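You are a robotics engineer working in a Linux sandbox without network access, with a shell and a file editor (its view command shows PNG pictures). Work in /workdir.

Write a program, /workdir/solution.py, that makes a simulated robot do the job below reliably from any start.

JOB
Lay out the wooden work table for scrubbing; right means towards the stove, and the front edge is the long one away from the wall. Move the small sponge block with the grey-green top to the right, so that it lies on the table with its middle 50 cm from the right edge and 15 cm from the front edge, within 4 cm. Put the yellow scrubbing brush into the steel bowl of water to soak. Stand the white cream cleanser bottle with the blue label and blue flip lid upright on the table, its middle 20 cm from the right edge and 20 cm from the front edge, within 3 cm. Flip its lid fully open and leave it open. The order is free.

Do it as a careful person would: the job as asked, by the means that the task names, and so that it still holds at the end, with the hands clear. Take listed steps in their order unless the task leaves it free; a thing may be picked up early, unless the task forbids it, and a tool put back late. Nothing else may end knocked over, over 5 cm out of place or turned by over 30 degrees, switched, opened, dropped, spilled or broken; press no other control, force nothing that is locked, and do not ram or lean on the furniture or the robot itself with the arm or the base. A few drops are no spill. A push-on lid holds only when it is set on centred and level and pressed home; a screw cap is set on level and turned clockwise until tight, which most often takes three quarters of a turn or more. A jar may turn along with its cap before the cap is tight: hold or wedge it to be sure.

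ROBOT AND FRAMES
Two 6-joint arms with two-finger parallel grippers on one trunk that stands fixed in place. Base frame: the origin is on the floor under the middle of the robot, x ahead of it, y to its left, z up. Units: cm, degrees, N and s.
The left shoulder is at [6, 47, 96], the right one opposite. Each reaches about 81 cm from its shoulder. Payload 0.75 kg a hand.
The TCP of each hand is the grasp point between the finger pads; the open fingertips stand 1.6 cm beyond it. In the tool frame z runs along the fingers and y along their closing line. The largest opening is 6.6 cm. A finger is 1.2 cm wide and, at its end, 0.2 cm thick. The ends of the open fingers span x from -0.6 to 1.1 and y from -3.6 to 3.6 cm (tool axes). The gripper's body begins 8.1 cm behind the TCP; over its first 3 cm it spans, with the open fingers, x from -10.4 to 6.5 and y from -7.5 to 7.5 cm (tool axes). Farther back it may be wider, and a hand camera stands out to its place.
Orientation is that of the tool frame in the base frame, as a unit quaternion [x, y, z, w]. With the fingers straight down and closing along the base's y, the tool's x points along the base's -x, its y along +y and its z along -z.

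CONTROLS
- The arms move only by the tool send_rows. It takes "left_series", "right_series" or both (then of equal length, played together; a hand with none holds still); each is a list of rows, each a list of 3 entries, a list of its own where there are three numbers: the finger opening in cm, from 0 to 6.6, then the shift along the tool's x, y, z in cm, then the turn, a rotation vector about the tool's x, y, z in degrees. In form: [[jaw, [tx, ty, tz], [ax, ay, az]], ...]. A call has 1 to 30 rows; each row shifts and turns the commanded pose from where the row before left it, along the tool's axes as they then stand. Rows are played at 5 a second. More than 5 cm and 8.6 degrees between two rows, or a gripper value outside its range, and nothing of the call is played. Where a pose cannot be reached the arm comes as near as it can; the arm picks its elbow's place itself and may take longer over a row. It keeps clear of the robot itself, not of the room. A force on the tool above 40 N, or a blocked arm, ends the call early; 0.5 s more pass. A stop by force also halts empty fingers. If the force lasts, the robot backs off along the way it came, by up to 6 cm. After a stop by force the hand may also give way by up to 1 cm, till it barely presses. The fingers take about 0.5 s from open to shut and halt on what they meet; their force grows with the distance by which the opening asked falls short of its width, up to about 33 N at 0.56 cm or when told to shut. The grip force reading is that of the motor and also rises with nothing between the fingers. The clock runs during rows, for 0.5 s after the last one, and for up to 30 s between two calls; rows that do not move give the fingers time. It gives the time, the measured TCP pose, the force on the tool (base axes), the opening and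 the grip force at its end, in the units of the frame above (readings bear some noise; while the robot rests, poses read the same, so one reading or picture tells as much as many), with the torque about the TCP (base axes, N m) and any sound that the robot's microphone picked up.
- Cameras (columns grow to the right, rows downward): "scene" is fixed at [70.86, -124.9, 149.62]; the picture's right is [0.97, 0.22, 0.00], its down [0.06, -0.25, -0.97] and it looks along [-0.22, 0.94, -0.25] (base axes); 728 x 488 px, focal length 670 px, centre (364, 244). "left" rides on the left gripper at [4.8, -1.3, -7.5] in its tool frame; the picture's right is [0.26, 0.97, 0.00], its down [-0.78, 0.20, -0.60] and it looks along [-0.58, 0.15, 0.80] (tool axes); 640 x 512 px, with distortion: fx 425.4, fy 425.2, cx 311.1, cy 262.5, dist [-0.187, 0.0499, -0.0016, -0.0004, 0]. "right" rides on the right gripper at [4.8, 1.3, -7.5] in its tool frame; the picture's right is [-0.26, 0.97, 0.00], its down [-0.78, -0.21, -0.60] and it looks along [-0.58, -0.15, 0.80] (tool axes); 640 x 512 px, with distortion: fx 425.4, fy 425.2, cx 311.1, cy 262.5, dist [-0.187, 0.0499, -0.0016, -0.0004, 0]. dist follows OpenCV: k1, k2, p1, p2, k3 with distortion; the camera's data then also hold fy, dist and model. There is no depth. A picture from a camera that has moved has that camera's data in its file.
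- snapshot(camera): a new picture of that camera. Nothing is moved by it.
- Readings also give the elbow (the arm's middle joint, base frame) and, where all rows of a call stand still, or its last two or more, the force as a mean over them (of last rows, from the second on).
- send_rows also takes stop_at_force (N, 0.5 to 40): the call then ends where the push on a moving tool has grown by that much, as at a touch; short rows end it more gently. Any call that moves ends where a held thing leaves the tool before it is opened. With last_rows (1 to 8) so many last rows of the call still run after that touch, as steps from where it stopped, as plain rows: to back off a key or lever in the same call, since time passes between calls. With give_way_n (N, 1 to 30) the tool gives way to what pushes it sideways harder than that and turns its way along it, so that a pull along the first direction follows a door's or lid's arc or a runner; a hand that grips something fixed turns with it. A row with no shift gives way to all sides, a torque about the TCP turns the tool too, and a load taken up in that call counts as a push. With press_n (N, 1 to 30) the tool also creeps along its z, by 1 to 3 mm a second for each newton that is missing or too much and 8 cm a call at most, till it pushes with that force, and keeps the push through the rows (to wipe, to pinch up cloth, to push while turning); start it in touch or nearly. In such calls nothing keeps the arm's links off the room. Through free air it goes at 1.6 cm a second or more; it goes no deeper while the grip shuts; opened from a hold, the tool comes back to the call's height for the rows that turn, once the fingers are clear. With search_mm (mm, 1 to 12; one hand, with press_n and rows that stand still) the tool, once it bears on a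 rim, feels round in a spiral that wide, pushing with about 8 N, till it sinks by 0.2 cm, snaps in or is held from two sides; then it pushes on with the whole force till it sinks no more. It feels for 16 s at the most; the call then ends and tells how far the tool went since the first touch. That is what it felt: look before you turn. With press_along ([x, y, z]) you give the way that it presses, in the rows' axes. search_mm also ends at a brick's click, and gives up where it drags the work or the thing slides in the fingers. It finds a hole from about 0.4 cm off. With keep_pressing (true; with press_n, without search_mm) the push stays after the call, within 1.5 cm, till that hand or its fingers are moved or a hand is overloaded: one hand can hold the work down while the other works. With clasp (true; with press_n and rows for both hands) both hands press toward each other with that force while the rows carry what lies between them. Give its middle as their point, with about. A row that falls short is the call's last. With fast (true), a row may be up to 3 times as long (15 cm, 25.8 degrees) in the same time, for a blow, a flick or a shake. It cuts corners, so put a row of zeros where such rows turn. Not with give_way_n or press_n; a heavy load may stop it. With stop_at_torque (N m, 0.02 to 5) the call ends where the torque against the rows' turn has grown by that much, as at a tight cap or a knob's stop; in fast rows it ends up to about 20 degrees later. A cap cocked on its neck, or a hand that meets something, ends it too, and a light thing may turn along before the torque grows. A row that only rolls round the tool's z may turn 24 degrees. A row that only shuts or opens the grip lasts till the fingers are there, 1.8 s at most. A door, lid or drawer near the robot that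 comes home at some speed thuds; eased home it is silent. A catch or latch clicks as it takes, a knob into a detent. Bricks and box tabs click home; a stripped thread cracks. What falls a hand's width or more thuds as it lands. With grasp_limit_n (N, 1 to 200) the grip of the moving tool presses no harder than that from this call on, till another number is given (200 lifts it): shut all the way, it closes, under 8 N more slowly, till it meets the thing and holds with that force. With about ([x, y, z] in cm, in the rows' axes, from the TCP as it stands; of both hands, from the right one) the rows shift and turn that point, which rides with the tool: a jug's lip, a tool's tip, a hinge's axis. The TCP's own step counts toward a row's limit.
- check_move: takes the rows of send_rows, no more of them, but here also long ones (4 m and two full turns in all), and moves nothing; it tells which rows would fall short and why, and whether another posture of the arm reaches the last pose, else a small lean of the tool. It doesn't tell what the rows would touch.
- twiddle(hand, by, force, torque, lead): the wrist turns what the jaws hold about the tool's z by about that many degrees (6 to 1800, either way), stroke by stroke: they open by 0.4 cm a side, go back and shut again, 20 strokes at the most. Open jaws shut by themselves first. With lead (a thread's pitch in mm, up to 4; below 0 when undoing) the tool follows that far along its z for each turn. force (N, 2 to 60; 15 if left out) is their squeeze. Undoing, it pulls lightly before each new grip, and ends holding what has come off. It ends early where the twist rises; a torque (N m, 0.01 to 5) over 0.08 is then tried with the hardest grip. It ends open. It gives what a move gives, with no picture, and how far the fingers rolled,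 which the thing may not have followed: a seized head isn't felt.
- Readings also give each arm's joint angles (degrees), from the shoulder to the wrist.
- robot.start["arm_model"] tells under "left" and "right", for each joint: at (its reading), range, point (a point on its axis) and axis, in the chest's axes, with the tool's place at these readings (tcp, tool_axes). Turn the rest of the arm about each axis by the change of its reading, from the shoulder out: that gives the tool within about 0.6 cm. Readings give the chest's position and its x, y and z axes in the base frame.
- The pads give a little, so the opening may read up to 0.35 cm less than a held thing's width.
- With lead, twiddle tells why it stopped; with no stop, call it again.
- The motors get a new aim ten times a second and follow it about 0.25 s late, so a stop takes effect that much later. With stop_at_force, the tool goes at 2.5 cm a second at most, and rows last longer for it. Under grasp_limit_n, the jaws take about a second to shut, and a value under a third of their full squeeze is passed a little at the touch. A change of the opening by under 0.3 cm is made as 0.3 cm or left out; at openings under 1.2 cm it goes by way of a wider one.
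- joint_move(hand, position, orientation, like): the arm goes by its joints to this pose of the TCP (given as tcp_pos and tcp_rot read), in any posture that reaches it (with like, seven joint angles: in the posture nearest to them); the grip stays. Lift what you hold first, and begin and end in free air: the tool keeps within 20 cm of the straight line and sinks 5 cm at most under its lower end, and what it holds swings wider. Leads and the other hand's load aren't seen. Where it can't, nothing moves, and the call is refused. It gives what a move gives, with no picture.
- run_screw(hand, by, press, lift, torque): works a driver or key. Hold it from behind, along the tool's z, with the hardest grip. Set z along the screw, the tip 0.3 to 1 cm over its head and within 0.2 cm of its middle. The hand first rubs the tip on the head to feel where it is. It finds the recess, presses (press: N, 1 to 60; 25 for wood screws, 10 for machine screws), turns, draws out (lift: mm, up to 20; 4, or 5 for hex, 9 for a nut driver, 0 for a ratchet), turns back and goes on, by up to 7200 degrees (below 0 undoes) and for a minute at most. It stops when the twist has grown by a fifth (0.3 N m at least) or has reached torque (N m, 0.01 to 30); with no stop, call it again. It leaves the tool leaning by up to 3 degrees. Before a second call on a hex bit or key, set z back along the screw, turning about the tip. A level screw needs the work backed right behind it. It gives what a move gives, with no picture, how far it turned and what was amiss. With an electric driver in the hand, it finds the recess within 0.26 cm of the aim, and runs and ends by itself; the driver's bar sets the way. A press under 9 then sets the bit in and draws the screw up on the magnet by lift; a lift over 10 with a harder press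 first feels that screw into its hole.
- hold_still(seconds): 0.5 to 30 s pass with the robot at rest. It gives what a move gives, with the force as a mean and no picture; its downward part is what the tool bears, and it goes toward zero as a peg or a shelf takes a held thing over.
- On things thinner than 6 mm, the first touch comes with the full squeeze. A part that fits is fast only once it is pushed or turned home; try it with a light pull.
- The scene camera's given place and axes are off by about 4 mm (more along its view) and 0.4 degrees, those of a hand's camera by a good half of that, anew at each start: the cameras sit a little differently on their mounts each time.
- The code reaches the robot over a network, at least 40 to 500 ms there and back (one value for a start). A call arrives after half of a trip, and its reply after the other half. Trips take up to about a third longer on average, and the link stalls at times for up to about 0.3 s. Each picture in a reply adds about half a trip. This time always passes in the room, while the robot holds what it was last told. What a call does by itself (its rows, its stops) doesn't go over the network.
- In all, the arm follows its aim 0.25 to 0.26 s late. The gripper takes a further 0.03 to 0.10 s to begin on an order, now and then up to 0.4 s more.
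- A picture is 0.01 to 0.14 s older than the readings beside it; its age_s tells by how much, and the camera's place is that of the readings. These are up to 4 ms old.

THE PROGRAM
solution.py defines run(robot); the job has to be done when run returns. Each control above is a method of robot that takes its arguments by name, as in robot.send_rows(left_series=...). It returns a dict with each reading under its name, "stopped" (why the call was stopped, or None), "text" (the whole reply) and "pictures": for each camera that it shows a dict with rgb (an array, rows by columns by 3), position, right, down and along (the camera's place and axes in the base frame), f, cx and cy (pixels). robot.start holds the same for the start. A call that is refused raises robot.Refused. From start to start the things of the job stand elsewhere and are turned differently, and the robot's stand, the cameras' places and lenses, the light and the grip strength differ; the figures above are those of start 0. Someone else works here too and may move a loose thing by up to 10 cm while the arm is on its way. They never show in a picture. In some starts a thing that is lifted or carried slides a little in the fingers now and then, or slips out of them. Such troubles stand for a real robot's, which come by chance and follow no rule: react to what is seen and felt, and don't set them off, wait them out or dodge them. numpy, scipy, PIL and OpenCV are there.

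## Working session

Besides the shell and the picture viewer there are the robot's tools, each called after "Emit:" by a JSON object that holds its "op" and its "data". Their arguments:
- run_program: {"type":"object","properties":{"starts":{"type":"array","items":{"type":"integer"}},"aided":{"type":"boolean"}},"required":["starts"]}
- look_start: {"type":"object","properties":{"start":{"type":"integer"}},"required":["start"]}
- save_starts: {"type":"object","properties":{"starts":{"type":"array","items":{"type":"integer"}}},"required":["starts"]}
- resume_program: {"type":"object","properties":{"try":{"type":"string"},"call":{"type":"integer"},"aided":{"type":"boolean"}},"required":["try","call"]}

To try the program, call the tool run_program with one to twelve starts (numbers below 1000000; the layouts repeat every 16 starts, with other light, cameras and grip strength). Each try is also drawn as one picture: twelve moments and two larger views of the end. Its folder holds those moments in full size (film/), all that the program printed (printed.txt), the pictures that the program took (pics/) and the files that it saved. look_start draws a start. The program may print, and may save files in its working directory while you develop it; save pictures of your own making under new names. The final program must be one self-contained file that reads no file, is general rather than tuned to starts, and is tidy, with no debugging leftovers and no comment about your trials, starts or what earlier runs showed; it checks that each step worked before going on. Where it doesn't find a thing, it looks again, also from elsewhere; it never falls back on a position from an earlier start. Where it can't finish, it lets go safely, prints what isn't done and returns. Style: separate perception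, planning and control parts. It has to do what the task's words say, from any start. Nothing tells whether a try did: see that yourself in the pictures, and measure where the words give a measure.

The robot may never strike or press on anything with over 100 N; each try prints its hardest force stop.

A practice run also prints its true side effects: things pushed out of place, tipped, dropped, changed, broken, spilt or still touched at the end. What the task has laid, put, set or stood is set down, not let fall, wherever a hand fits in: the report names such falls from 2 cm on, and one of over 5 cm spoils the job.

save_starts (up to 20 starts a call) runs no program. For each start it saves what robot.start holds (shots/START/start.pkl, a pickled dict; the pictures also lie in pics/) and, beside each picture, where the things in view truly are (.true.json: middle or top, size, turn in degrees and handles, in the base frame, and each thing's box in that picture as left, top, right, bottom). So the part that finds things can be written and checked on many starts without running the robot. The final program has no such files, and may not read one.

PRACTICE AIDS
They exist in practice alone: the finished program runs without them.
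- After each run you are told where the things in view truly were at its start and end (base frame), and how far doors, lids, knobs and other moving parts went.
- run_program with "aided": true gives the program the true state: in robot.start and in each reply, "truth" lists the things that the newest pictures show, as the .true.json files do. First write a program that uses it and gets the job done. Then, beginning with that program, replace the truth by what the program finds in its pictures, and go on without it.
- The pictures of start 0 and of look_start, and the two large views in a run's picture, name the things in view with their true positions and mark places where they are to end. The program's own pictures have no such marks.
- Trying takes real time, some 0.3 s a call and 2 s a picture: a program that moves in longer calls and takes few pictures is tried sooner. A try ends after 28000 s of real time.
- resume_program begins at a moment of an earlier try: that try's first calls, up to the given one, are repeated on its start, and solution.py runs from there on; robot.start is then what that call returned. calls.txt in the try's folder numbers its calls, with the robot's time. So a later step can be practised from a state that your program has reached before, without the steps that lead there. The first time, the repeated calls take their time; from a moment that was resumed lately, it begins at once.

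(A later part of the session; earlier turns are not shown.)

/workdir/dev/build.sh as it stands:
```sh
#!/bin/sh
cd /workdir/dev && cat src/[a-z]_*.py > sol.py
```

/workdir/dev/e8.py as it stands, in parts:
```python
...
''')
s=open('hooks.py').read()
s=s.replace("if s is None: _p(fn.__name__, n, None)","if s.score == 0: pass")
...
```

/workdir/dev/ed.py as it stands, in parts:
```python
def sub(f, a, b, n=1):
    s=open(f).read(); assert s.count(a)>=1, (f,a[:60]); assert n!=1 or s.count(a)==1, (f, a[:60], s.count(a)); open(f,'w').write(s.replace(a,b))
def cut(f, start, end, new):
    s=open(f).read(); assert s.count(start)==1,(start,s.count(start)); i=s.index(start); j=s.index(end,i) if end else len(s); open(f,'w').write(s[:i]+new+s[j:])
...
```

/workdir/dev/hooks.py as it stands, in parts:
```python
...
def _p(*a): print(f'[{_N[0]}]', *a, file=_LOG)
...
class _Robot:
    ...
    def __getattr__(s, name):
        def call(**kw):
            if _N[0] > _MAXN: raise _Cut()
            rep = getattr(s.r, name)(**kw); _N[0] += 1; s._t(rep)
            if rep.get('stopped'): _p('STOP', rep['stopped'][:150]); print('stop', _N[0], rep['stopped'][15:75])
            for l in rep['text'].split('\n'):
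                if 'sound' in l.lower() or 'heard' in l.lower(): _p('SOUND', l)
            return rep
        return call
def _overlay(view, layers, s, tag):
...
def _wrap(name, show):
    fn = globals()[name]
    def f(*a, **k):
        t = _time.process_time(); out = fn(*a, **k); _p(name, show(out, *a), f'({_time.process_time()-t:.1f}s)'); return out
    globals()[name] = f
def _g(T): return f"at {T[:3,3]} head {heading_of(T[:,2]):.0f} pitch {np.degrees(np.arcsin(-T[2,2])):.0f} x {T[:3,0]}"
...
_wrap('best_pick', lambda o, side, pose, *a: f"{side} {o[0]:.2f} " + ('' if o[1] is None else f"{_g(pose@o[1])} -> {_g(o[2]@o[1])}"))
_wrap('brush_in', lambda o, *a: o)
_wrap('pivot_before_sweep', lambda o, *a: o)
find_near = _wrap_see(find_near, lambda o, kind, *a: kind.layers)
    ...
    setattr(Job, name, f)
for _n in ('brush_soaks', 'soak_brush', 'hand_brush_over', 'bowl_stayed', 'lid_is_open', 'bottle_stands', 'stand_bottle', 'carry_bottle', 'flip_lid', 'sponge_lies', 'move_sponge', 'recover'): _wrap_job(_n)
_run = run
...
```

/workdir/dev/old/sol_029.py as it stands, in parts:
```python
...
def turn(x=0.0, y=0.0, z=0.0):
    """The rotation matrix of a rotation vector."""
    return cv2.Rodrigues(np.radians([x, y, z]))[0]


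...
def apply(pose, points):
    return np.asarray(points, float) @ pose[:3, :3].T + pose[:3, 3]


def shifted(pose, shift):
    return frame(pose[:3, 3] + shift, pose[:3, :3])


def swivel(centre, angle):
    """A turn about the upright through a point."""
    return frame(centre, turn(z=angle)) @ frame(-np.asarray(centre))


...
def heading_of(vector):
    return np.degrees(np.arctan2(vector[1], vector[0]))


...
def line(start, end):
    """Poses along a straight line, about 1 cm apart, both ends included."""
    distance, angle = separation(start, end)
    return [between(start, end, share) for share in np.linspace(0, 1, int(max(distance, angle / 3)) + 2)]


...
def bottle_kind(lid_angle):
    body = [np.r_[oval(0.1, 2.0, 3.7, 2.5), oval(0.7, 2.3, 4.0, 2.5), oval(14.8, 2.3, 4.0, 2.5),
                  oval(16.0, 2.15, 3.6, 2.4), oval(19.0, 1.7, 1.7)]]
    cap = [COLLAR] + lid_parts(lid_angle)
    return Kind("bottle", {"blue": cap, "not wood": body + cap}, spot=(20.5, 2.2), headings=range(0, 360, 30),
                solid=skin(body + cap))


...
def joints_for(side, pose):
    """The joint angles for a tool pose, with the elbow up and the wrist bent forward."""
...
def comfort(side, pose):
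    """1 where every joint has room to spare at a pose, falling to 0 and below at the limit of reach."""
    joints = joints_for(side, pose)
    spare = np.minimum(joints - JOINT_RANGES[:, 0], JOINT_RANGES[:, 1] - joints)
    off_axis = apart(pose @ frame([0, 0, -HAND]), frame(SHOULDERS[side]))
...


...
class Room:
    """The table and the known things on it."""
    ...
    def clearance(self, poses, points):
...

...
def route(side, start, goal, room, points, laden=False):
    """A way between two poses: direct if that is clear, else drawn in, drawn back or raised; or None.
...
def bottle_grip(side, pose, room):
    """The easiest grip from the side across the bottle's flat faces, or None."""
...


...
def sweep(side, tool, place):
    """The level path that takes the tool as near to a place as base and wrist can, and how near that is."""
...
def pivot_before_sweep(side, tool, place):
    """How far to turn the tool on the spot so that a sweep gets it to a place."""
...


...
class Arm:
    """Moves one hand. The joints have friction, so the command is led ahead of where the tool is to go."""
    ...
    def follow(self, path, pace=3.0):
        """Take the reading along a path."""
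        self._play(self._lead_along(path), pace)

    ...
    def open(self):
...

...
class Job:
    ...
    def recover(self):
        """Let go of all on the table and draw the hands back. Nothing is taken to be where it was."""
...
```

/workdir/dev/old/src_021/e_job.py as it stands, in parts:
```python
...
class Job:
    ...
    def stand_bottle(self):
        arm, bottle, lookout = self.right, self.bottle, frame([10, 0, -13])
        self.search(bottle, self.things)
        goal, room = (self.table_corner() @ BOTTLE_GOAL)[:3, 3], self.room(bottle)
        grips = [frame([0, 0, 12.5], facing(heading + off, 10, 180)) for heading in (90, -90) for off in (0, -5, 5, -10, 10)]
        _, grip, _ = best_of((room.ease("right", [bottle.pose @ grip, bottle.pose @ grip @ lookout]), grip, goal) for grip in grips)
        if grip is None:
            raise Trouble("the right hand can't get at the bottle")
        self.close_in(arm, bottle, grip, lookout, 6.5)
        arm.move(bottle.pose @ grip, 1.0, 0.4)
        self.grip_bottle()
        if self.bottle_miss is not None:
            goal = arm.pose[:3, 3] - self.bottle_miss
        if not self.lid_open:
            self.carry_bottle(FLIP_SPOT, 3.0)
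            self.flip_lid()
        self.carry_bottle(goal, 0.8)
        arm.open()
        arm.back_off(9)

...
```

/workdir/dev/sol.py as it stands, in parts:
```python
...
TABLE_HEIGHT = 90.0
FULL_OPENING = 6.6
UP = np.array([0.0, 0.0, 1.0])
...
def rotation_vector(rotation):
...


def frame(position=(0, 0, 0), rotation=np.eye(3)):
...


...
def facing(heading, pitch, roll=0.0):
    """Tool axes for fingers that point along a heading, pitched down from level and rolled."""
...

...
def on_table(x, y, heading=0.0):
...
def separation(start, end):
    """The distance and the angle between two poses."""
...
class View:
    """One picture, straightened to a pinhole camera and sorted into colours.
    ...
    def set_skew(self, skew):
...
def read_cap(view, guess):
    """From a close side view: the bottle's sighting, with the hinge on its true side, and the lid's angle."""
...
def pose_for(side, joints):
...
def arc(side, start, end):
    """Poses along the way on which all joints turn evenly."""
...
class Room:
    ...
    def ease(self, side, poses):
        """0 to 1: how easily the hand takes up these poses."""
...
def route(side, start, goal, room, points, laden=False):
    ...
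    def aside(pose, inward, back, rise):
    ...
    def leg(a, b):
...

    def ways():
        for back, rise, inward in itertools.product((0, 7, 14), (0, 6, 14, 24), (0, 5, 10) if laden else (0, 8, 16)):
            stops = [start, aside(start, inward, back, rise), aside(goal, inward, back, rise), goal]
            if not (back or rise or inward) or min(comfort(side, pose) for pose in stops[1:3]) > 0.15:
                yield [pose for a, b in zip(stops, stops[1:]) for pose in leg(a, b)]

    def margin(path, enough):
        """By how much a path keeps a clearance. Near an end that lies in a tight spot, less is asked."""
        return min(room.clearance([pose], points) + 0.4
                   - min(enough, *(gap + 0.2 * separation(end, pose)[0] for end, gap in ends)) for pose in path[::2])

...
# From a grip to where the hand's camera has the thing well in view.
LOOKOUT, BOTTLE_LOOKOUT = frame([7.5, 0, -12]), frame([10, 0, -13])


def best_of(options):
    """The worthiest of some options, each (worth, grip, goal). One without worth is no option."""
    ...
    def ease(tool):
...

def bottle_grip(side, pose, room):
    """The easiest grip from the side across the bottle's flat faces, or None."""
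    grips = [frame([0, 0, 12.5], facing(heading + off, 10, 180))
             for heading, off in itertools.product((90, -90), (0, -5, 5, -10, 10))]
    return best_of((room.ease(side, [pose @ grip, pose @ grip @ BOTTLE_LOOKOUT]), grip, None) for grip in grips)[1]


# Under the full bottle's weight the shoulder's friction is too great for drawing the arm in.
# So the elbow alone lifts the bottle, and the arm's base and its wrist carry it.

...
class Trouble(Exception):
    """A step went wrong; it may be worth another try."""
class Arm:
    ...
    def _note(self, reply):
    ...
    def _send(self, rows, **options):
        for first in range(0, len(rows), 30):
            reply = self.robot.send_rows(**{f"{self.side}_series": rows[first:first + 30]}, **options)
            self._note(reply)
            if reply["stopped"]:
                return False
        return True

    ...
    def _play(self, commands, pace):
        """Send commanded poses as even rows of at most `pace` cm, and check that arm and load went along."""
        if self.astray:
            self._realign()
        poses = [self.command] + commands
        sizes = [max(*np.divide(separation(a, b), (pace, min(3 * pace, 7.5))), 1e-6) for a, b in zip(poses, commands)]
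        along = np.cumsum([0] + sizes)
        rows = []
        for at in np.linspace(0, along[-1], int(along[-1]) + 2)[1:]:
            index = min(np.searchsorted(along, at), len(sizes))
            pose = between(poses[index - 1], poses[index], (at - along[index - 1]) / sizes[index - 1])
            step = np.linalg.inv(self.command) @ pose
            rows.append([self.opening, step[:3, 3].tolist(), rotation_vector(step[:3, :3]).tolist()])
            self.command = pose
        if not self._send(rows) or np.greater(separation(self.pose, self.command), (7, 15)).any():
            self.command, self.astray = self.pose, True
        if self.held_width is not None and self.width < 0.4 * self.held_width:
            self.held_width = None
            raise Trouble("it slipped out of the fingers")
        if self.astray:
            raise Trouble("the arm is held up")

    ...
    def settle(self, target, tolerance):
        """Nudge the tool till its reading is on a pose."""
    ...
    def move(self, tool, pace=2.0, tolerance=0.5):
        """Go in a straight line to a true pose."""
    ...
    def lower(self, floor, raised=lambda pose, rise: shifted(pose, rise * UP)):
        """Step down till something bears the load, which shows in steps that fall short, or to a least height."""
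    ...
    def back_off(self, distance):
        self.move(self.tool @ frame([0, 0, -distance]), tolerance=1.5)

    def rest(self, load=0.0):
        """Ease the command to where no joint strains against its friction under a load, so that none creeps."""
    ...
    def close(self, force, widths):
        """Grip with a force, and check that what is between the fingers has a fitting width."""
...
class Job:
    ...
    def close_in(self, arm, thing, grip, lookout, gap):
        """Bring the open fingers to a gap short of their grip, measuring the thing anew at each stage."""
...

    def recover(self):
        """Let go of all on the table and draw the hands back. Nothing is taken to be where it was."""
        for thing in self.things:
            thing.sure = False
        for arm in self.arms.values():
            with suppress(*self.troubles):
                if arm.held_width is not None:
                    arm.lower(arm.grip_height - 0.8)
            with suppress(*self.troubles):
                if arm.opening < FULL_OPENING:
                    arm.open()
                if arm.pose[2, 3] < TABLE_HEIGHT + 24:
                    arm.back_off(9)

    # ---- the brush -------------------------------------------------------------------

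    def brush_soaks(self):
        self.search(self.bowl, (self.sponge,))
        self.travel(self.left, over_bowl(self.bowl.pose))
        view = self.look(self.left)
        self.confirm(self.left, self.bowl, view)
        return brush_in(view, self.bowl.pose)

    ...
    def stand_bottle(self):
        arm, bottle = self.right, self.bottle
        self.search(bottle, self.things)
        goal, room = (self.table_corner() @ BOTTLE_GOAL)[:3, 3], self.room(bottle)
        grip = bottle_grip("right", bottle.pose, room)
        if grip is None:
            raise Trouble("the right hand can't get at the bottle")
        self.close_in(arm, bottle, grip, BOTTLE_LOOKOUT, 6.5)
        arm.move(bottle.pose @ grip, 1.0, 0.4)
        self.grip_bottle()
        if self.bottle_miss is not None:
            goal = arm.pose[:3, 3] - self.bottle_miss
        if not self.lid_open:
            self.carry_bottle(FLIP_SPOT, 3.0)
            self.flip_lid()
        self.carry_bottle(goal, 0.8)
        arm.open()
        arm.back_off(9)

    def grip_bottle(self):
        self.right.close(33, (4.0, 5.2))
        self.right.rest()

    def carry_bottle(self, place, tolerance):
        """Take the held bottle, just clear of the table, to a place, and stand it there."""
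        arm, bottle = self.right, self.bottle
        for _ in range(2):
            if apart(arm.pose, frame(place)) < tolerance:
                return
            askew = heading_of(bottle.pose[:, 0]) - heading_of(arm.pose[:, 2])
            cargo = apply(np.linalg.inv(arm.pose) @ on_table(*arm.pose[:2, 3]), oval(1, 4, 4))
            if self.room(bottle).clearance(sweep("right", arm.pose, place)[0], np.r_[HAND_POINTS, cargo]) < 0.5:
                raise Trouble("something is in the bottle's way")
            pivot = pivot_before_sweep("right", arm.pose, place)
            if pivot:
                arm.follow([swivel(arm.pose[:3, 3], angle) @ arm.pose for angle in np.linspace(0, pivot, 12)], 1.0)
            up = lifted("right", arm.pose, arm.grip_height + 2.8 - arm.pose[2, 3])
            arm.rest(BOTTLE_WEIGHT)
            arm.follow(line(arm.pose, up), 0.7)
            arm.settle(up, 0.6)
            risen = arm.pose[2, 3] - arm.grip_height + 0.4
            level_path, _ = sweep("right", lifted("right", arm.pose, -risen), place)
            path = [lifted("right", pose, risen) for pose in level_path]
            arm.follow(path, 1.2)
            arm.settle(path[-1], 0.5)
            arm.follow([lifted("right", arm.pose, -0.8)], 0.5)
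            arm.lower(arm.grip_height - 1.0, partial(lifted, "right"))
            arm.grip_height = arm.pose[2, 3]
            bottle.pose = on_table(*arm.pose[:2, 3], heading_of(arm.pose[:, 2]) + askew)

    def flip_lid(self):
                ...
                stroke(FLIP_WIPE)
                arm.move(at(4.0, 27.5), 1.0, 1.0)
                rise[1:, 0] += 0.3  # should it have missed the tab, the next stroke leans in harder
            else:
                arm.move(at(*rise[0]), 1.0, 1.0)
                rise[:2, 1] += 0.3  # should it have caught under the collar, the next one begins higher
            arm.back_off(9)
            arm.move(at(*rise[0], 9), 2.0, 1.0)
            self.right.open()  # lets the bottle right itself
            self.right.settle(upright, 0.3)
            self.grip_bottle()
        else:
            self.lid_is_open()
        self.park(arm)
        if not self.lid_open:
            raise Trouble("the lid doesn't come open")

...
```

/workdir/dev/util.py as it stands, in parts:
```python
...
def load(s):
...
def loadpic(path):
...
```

```bash
cd /workdir/dev; cat > t31.py <<'EOF'
import sol as S, numpy as np
from util import *
np.set_printoptions(precision=2,suppress=True)
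M=np.array([[0.26,0.97,0.0],[-0.78,0.20,-0.60],[-0.58,0.15,0.80]]); u,_,v=np.linalg.svd(M); M=u@v
skew=np.eye(3); pose=S.on_table(44.3,-2.6,30)
for n in ('105','109'):
    p=loadpic(f'/workdir/runs/029_start1021/pics/{n}_left.png')
    A=np.array([p['right'],p['down'],p['along']]); R=A.T@M; u,_,v=np.linalg.svd(R); R=u@v
    tool=S.frame(np.array(p['position'])-R@[4.8,-1.3,-7.5],R)
    view=S.View(p,None,tool,6.6); view.set_skew(skew); view.doubt=2.5
    s,a=S.read_cap(view,pose); skew=s.skew; pose=S.on_table(*s.pose[:2,3],30); pose[2,3]=s.pose[2,3]
    print(tool[:3,3],s.score,a,s.pose[:3,3],S.rotation_vector(skew))
EOF
python t31.py; cd ..; cat > solution.py <<'EOF'
def run(robot):
    print("\n".join(l for l in robot.start["text"].split("\n") if "tcp_pos" in l or "allow" in l or "stop" in l or l.startswith("t:")))
EOF
```

```text
[ 44.51   6.39 109.48] 0.9752132625140834 0 [44.23 -2.45 89.07] [-1.09  0.69  0.19]
[ 43.66   1.77 108.29] 0.9674477663626919 0 [43.81 -2.89 89.36] [-1.47  0.85 -0.37]
```

Emit:
{"op": "resume_program", "data": {"try": "029_start1021", "call": 105, "aided": false}}

```text
start 1021: the program ran to its end; ended at 207 s after 0 calls; force stops 0; side effects: none; picture: runs/044_start1021/film.png
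truly, at the start (base frame, cm): white scrub sponge middle [41.0, 48.5, 91.4]; scrubbing brush middle [38.7, -14.8, 94.2], turned 36.0 degrees; steel mixing bowl middle [64.8, 23.1, 95.0], turned 128.0 degrees; cream cleanser middle [53.6, -0.1, 100.3], turned -90.0 degrees; cream cleanser flip lid middle [53.6, -0.1, 111.0], turned to -0.0 degrees (shut 0.0, open 150.0)
truly, at the end (base frame, cm): white scrub sponge middle [41.0, 48.5, 91.4]; scrubbing brush middle [64.9, 22.9, 97.7], turned -22.0 degrees; steel mixing bowl middle [64.9, 23.0, 95.0], turned 128.0 degrees; cream cleanser middle [44.5, -2.1, 100.3], turned -68.0 degrees; cream cleanser flip lid middle [44.5, -2.1, 111.0], turned to -0.0 degrees (shut 0.0, open 150.0); blue microfiber cloth middle [67.7, -15.9, 90.6], its own corners [[61.2, -33.3, 90.3], [62.5, -33.2, 91.0], [58.1, -1.3, 90.9], [57.9, -1.2, 90.3]], 52% lying open; cooktop spray trigger middle [81.9, -26.2, 111.1], turned to -0.0 degrees (shut 0.0, open 24.0)
truly, parts that move: cream cleanser flip lid turns from 0 (shut) to 150 (open) degrees: -0 at the start, -0 to -0 on the way, -0 at the end; cooktop spray trigger turns from 0 (shut) to 24 (open) degrees: -0 at the start, -0 to -0 on the way, -0 at the end
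t: 206.8
left_tcp_pos: [44.28, -1.76, 107.26]
right_tcp_pos: [37.38, -22.33, 130.33]
stops so far: 1, the hardest at 40 N
```

```bash
cd /workdir; cp dev/old/sol_029.py solution.py; cat >> solution.py <<'EOF'

class Spy:
    def __init__(s, r): s.r, s.start, s.Refused = r, r.start, r.Refused
    def __getattr__(s, name):
        def call(**kw):
            try: rep = getattr(s.r, name)(**kw)
            except s.r.Refused as e:
                print(name, list(kw), "REFUSED", str(e)[:500]); raise
            print(name, list(kw), rep["t"], rep["left_tcp_pos"], rep["right_tcp_pos"], rep["stopped"], [l for l in rep["text"].split("\n") if "reach" in l or "clear" in l])
            return rep
        return call
def run(robot):
    spy = Spy(robot)
    job = Job.__new__(Job)
    job.left, job.right = Arm(spy, "left"), Arm(spy, "right")
    job.arms = {"left": job.left, "right": job.right}
    job.things = (); job.troubles = (Trouble, robot.Refused)
    arm = job.left
    arm.skew = turn(-1.47, 0.85, -0.37)
    job.right.astray = False; job.right.held_width = 4.5; job.right.grip_height = 105.3; job.right.opening = 0.0
    try:
        a = arm.pose; b = shifted(a, [1.75, 0.4, 0]); c = shifted(b, [0.1, 0, 3])
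        arm.follow(line(a, b) + line(b, c), 0.5)
    except Trouble as t:
        print("trouble", t)
        job.recover()
    print(job.left.astray, job.right.astray)
EOF
```

```text
(no output)
```

Emit:
{"op": "resume_program", "data": {"try": "029_start1021", "call": 95, "aided": false}}

```text
start 1021: the program ran to its end; ended at 193 s after 2 calls; force stops 0; side effects: cream is still touched; picture: runs/045_start1021/film.png
truly, at the start (base frame, cm): white scrub sponge middle [41.0, 48.5, 91.4]; scrubbing brush middle [38.7, -14.8, 94.2], turned 36.0 degrees; steel mixing bowl middle [64.8, 23.1, 95.0], turned 128.0 degrees; cream cleanser middle [53.6, -0.1, 100.3], turned -90.0 degrees; cream cleanser flip lid middle [53.6, -0.1, 111.0], turned to -0.0 degrees (shut 0.0, open 150.0)
truly, at the end (base frame, cm): white scrub sponge middle [41.0, 48.5, 91.4]; scrubbing brush middle [64.9, 22.9, 97.7], turned -22.0 degrees; steel mixing bowl middle [64.9, 23.0, 95.0], turned 128.0 degrees; cream cleanser middle [44.4, -2.2, 101.1], turned -67.0 degrees; cream cleanser flip lid middle [43.6, -1.9, 111.8], turned to -0.0 degrees (shut 0.0, open 150.0); blue microfiber cloth middle [67.7, -15.9, 90.6], its own corners [[61.2, -33.3, 90.3], [62.5, -33.2, 91.0], [58.1, -1.3, 90.9], [57.9, -1.2, 90.3]], 52% lying open
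truly, parts that move: cream cleanser flip lid turns from 0 (shut) to 150 (open) degrees: -0 at the start, -0 to -0 on the way, -0 at the end; cooktop spray trigger turns from 0 (shut) to 24 (open) degrees: -0 at the start, -0 to -0 on the way, -0 at the end; kitchen cleaner spray bottle trigger turns from 0 (shut) to 20 (open) degrees: -0 at the start, -0 to -0 on the way, -0 at the end
joint_move ['hand', 'position', 'like', 'orientation'] REFUSED it found no way there; nothing moved
send_rows ['left_series'] 193.3 [41.99, -3.9, 113.96] [44.59, -2.44, 103.65] None []
False False
```

```bash
cd /workdir; cp dev/old/sol_029.py solution.py; cd dev; cat ed.py; python - <<'EOF'
import pickle
d=pickle.load(open('/workdir/shots/0/start.pkl','rb'))
for j in d['arm_model']['right']['joints'] if 'joints' in d['arm_model']['right'] else [d['arm_model']['right']]: print(j)
EOF
cat > t32.py <<'EOF'
import importlib.util,sys,numpy as np,itertools,time
from multiprocessing import Pool
spec=importlib.util.spec_from_file_location('s',sys.argv[1]); S=importlib.util.module_from_spec(spec); sys.modules['s']=S; spec.loader.exec_module(S)
np.set_printoptions(precision=1,suppress=True)
K=S.bottle_kind(150)
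def case(k):
    r=np.random.default_rng(k)
    cx,cy=[(24,-37.5),(29,-42.5),(29,-37.5),(24,-42.5)][k%4]
    corner=S.on_table(cx,cy,0); goal=(corner@S.BOTTLE_GOAL)[:3,3]
    a=r.uniform(0,360); miss=r.uniform(2,4.5)*S.turn(z=a)[:,0]; h=r.uniform(18,60); off=r.normal(0,0.8,3)
    pose=S.shifted(S.on_table(*(goal+miss)[:2],h),off)
    grip=S.bottle_grip('right',pose,S.Room([]))
    if grip is None: return (k,'nogrip',h,pose[:3,3])
    room=S.Room([S.apply(pose,K.solid)])
    over=corner@S.OVERVIEW
    p=S.route('right',over,pose@grip@S.BOTTLE_LOOKOUT,room,S.HAND_POINTS)
    if p is None: return (k,'noway in',h,pose[:3,3])
    tool=pose@grip; place=tool[:3,3]-miss
    piv=S.pivot_before_sweep('right',tool,place); tool=S.swivel(tool[:3,3],piv)@tool
    end=S.sweep('right',tool,place)[0][-1]
    new=S.on_table(*end[:2,3],h+S.heading_of(end[:,2])-S.heading_of((pose@grip)[:,2]))
    d=max([d for d in np.arange(0,8.3,0.25) if S.comfort('right',end@S.frame([0,0,-d]))>-0.2],default=0)
    start=end@S.frame([0,0,-d]); room=S.Room([S.apply(new,K.solid)])
    t=time.process_time(); p=S.route('right',start,over,room,S.HAND_POINTS); t=time.process_time()-t
    if p is None: return (k,'noway out',h,start[:3,3],d,S.joints_for('right',start))
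    return (k,'ok',d,room.clearance(p,S.HAND_POINTS),room.clearance(p[:1],S.HAND_POINTS),room.clearance(p[len(p)//8:],S.HAND_POINTS),t)
if __name__=='__main__':
    R=Pool(8).map(case,range(240))
    import collections; print(collections.Counter(x[1] for x in R))
    for x in [x for x in R if x[1]!='ok'][:14]: print(x)
    ok=np.array([x[2:] for x in R if x[1]=='ok']); print(np.percentile(ok,[0,5,25,50,100],axis=0))
EOF
nproc; OMP_NUM_THREADS=1 python t32.py old/sol_029.py
```

```text
def sub(f, a, b, n=1):
    s=open(f).read(); assert s.count(a)>=1, (f,a[:60]); assert n!=1 or s.count(a)==1, (f, a[:60], s.count(a)); open(f,'w').write(s.replace(a,b))
def cut(f, start, end, new):
    s=open(f).read(); assert s.count(start)==1,(start,s.count(start)); i=s.index(start); j=s.index(end,i) if end else len(s); open(f,'w').write(s[:i]+new+s[j:])
A,B,C,D,E=['/workdir/dev/src/'+x for x in ('a_geometry.py','b_perception.py','c_planning.py','d_control.py','e_job.py')]
{'at': [-0.01, -19.27, 0.0, 90.8, -0.1, 108.91, -0.1], 'range': [[-175.0, 175.0], [-104.0, 70.0], [0.0, 0.0], [2.0, 178.0], [-175.0, 175.0], [-105.0, 126.0], [-175.0, 175.0]], 'point': [[6.0, -47.0, -4.81], [6.0, -47.0, 0.0], [6.0, -47.0, 0.0], [1.72, -47.0, 30.28], [20.69, -47.0, 36.62], [30.17, -47.01, 39.79], [30.09, -47.02, 29.31]], 'axis': [[0.0, 0.0, 1.0], [0.0002, 1.0, 0.0], [0.0, 0.0, 0.0], [0.0002, 1.0, 0.0], [0.9485, -0.0002, 0.3168], [0.0008, 1.0, -0.0017], [-0.0076, -0.0017, -1.0]], 'slides': [False, False, False, False, False, False, False], 'tcp': [30.03, -47.04, 19.81], 'tool_axes': [[-1.0, -0.0001, 0.0068], [-0.0001, 1.0, -0.0017], [-0.0068, -0.0017, -1.0]]}
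2
Counter({'ok': 235, 'nogrip': 3, 'noway out': 2})
(34, 'nogrip', 28.195180279385397, array([ 53.6, -16.9,  89.8]))
(173, 'noway out', 29.76321272146788, array([ 43.3, -16.6, 103.8]), np.float64(8.25), array([ 60. ,  44.3,  57.1, -72.7, 116.2, -71.8]))
(182, 'nogrip', 37.95352374861304, array([ 50.8, -15.6,  90.6]))
(183, 'noway out', 46.92564249194871, array([ 39.4, -16.9, 102.4]), np.float64(8.25), array([ 65.8,  33.2,  80.4, -70.9, 106.5, -61.6]))
(194, 'nogrip', 29.03954375461738, array([ 52.4, -19.7,  91.2]))
[[8.2 1.  3.1 1.  0. ]
 [8.2 1.4 3.8 1.4 0. ]
 [8.2 3.2 3.8 3.2 0. ]
 [8.2 3.9 4.  4.5 0. ]
 [8.2 4.2 4.2 4.5 0.1]]
```

```bash
cd /workdir/dev; cat > t33.py <<'EOF'
import sol as S, numpy as np
np.set_printoptions(precision=0,suppress=True,linewidth=200)
room=S.Room([])
for x,y,h in ((46,-19.5,30),(46,-19.5,45),(41,-17.5,46),(41,-17.5,58),(52,-18,30),(51,-24.5,24),(47,-22,24),(46,-24.5,44)):
    pose=S.on_table(x,y,h); print(x,y,h)
    for heading in (90,-90):
        print('   ',heading,[[round(room.ease('right',[pose@g,pose@g@lk]),2) for g in [S.frame([0,0,12.5],S.facing(heading+off,10,180)) for off in (-10,-5,0,5,10)]] for lk in (S.BOTTLE_LOOKOUT,S.frame([10,0,-7]))])
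EOF
python t33.py | sed 's/np.float64//g; s/[()]//g'
```

```text
46 -19.5 30
    90 [[0.85, 0.65, 0.34, 0.0, 0.0], [1.0, 0.91, 0.76, 0.51, 0.0]]
    -90 [[0.0, 0.0, 0.0, 0.0, 0.42], [0.0, 0.0, 0.09, 0.57, 0.8]]
46 -19.5 45
    90 [[0.0, 0.0, 0.0, 0.0, 0.0], [0.51, 0.0, 0.0, 0.0, 0.0]]
    -90 [[0.0, 0.42, 0.69, 0.89, 1.0], [0.57, 0.8, 0.93, 1.0, 1.0]]
41 -17.5 46
    90 [[0.21, 0.0, 0.0, 0.0, 0.0], [0.72, 0.46, 0.0, 0.0, 0.0]]
    -90 [[0.0, 0.0, 0.38, 0.66, 0.85], [0.14, 0.57, 0.79, 0.96, 1.0]]
41 -17.5 58
    90 [[0.0, 0.0, 0.0, 0.0, 0.0], [0.0, 0.0, 0.0, 0.0, 0.0]]
    -90 [[0.51, 0.75, 0.92, 1.0, 1.0], [0.86, 1.0, 1.0, 1.0, 1.0]]
52 -18 30
    90 [[0.0, 0.0, 0.0, 0.0, 0.0], [0.6, 0.0, 0.0, 0.0, 0.0]]
    -90 [[0.0, 0.0, 0.0, 0.0, 0.0], [0.0, 0.0, 0.0, 0.0, 0.0]]
51 -24.5 24
    90 [[0.74, 0.41, 0.0, 0.0, 0.0], [0.89, 0.76, 0.55, 0.0, 0.0]]
    -90 [[0.0, 0.0, 0.0, 0.0, 0.39], [0.0, 0.0, 0.0, 0.54, 0.76]]
47 -22 24
    90 [[0.94, 0.77, 0.53, 0.0, 0.0], [1.0, 0.98, 0.87, 0.66, 0.35]]
    -90 [[0.0, 0.0, 0.0, 0.0, 0.0], [0.0, 0.0, 0.0, 0.37, 0.67]]
46 -24.5 44
    90 [[0.0, 0.0, 0.0, 0.0, 0.0], [0.0, 0.0, 0.0, 0.0, 0.0]]
    -90 [[0.28, 0.61, 0.81, 0.98, 1.0], [0.74, 0.93, 1.0, 1.0, 1.0]]
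```

```bash
cd /workdir/dev; python - <<'EOF'
from ed import *
# route: a way on which shoulder and elbow do their part at the lower end's heading
sub(C,'''    def ways():
        for back, rise, inward in itertools.product((0, 7, 14), (0, 6, 14, 24), (0, 5, 10) if laden else (0, 8, 16)):
            stops = [start, aside(start, inward, back, rise), aside(goal, inward, back, rise), goal]
            if not (back or rise or inward) or min(comfort(side, pose) for pose in stops[1:3]) > 0.15:
                yield [pose for a, b in zip(stops, stops[1:]) for pose in leg(a, b)]
''','''    def ways():
        for back, rise, inward in itertools.product((0, 7, 14), (0, 6, 14, 24), (0, 5, 10) if laden else (0, 8, 16)):
            stops = [start, aside(start, inward, back, rise), aside(goal, inward, back, rise), goal]
            if not (back or rise or inward) or min(comfort(side, pose) for pose in stops[1:3]) > 0.15:
                yield [pose for a, b in zip(stops, stops[1:]) for pose in leg(a, b)]
        if not laden:  # shoulder and elbow alone raise the hand from the lower end; all else turns up there
            low, high = (joints_for(side, pose) for pose in sorted((start, goal), key=lambda pose: pose[2, 3]))
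            raised = pose_for(side, np.r_[low[0], high[1:3], low[3:]])
            yield arc(side, start, raised) + arc(side, raised, goal)
''')
sub(C,'''LOOKOUT, BOTTLE_LOOKOUT = frame([7.5, 0, -12]), frame([10, 0, -13])
''','''LOOKOUT = frame([7.5, 0, -12])
BOTTLE_LOOKOUTS = ((1.0, frame([10, 0, -13])), (0.65, frame([10.5, 0, -8])))  # each with its worth
''')
cut(C,'def bottle_grip(','# Under the full','''def bottle_grip(side, pose, room):
    """The easiest grip from the side across the bottle's flat faces: (worth, grip, lookout)."""
    grips = [frame([0, 0, 12.5], facing(heading + off, 10, 180))
             for heading, off in itertools.product((90, -90), (0, -5, 5, -10, 10))]
    return best_of((worth * room.ease(side, [pose @ grip, pose @ grip @ lookout]), grip, lookout)
                   for grip in grips for worth, lookout in BOTTLE_LOOKOUTS)


''')
sub(E,'''        grip = bottle_grip("right", bottle.pose, room)
''','''        _, grip, lookout = bottle_grip("right", bottle.pose, room)
''')
sub(E,'self.close_in(arm, bottle, grip, BOTTLE_LOOKOUT, 6.5)','self.close_in(arm, bottle, grip, lookout, 6.5)')
# regrip
sub(E,'''        self.right.close(33, (4.0, 5.2))
        self.right.rest()
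''','''        self.right.close(33, (4.0, 5.2))
        self.right.rest()

    def regrip_bottle(self, pose):
        """Let the standing bottle right itself, and take it anew."""
        self.right.open()
        self.right.settle(pose, 0.3)
        self.grip_bottle()
''')
sub(E,'''            self.right.open()  # lets the bottle right itself
            self.right.settle(upright, 0.3)
            self.grip_bottle()
''','''            self.regrip_bottle(upright)
''')
sub(E,'''            arm.grip_height = arm.pose[2, 3]
            bottle.pose =''','''            slid = arm.pose[2, 3] - arm.grip_height
            if slid > 0.8 and not self.lid_open:  # fingers so high up would be in the flip's way
                self.regrip_bottle(shifted(arm.pose, -slid * UP))
            arm.grip_height = arm.pose[2, 3]
            bottle.pose =''')
# recover
cut(E,'    def recover(self):','    # ---- the brush','''    def let_go(self, arm):
        """Put down what a hand holds, and draw the hand back."""
        with suppress(*self.troubles):
            if arm.held_width is not None:
                arm.lower(arm.grip_height - 0.8)
        with suppress(*self.troubles):
            if arm.opening < FULL_OPENING:
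                arm.open()
            if arm.pose[2, 3] < TABLE_HEIGHT + 24:
                arm.back_off(9)

    def recover(self):
        """Get both hands clear. Nothing is taken to be where it was."""
        for thing in self.things:
            thing.sure = False
        for arm in self.arms.values():
            self.let_go(arm)
        for arm in self.arms.values():
            if arm.astray:  # the other hand may have been in its way
                self.let_go(arm)

''')
# control
sub(D,'''            self._note(reply)
            if reply["stopped"]:''','''            self._note(reply)
            self.astray |= "out of reach" in reply["text"]
            if reply["stopped"]:''')
sub(D,'''        if not self._send(rows) or np.greater(separation(self.pose, self.command), (7, 15)).any():
            self.command, self.astray = self.pose, True
''','''        held_up = not self._send(rows) or np.greater(separation(self.pose, self.command), (7, 15)).any()
        if held_up or self.astray:
            self.command, self.astray = self.pose, True
''')
sub(D,'''        if self.astray:
            raise Trouble("the arm is held up")''','''        if held_up:
            raise Trouble("the arm is held up")''')
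sub(D,'''        self.move(self.tool @ frame([0, 0, -distance]), tolerance=1.5)
''','''        """Draw the hand back along its fingers, as far as the joints allow."""
        while distance > 0 and comfort(self.side, self.pose @ frame([0, 0, -distance])) < -0.2:
            distance -= 0.5
        self.move(self.tool @ frame([0, 0, -distance]), tolerance=1.5)
''')
sub('hooks.py','''            for l in rep['text'].split('\\n'):
''','''            for l in rep['text'].split('\\n'):
                if 'out of reach' in l: _p('REACH', l[:200])
''')
sub('hooks.py',"'sponge_lies', 'move_sponge', 'recover')","'sponge_lies', 'move_sponge', 'recover', 'regrip_bottle')")
sub('hooks.py',"_wrap('brush_in', lambda o, *a: o)","_wrap('brush_in', lambda o, *a: o)\n_wrap('bottle_grip', lambda o, side, pose, *a: f'{o[0]:.2f} ' + ('' if o[1] is None else f'{_g(pose@o[1])} lookout {o[2][:3,3]}'))")
sub('t32.py',"grip=S.bottle_grip('right',pose,S.Room([]))","_,grip,lk=S.bottle_grip('right',pose,S.Room([]))")
sub('t32.py',"S.BOTTLE_LOOKOUT,","lk,")
EOF
./build.sh; OMP_NUM_THREADS=1 python t32.py sol.py; python t30.py sol.py; awk 'length>120' sol.py
```

```text
Counter({'ok': 240})
[[8.2 3.1 3.1 3.8 0. ]
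 [8.2 3.8 3.8 4.1 0. ]
 [8.2 3.8 3.8 4.5 0. ]
 [8.2 3.9 4.  4.5 0.1]
 [8.2 4.2 4.2 4.5 0.1]]
[ 68.8  47.   49.  -73.2 118.  -78.7] [ 17.7 -26.8  71.5  13.7  87.9 156.3]
7.5 [ 43.  -16.  103.3] (111, np.float64(3.222412759427309), [np.float64(3.4), np.float64(3.2), np.float64(3.9), 4.5, 4.5, 4.5, 4.5, 4.5, 4.5, 4.5, 4.5, 4.5, 4.5, 4.5, 4.5, 4.5, 4.5, 4.5, 4.5, 4.5, 4.5, 4.5, 4.5, 4.5, 4.5, 4.5, 4.5, 4.5, 4.5, 4.5, 4.5, 4.5, 4.5, 4.5, 4.5, 4.5, 4.5])
9 [ 43.9 -17.1 103. ] (111, np.float64(4.419810505716427), [4.5, 4.5, 4.5, 4.5, 4.5, 4.5, 4.5, 4.5, 4.5, 4.5, 4.5, 4.5, 4.5, 4.5, 4.5, 4.5, 4.5, 4.5, 4.5, 4.5, 4.5, 4.5, 4.5, 4.5, 4.5, 4.5, 4.5, 4.5, 4.5, 4.5, 4.5, 4.5, 4.5, 4.5, 4.5, 4.5, 4.5])
0 0.2664067713175077 0.6126275872825542
6 0.08649574131527989 0.4259909996758154
14 -0.282 -0.282
24 -0.282 -0.282
```

```bash
cd /workdir/dev; cat > hack_bottle.py <<'EOF'

# ---- practice only: force a slid grip and a misplaced bottle ----
import time as _t2
_rng = np.random.default_rng(int(_t2.time() * 1000) % 100000)
_st = {'first': True, 'slide': True, 'err': True}
_bg = bottle_grip
def bottle_grip(side, pose, room):
    w, g, lk = _bg(side, pose, room)
    if _st['first'] and g is not None: g = shifted(g, 2.0 * UP)
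    return w, g, lk
_cb = Job.carry_bottle
def _carry(s, place, tol):
    _st['first'] = False
    if s.lid_open and _st['err']:
        _st['err'] = False
        e = 3.3 * turn(z=_rng.uniform(0, 360))[:, 0]; print('forced error', e.round(1)); place = place + e
    return _cb(s, place, tol)
Job.carry_bottle = _carry
_lw = Arm.lower
def _lower(s, floor, *a):
    _lw(s, floor, *a)
    if a and _st['slide']: _st['slide'] = False; s.grip_height -= 2.0
Arm.lower = _lower
# skip brush and sponge to save time, except that the brush is moved out of the way as usual
Job.sponge_lies = lambda s: True
EOF
./build.sh; cat sol.py hack_bottle.py hooks.py > ../solution.py
```

```text
(no output)
```

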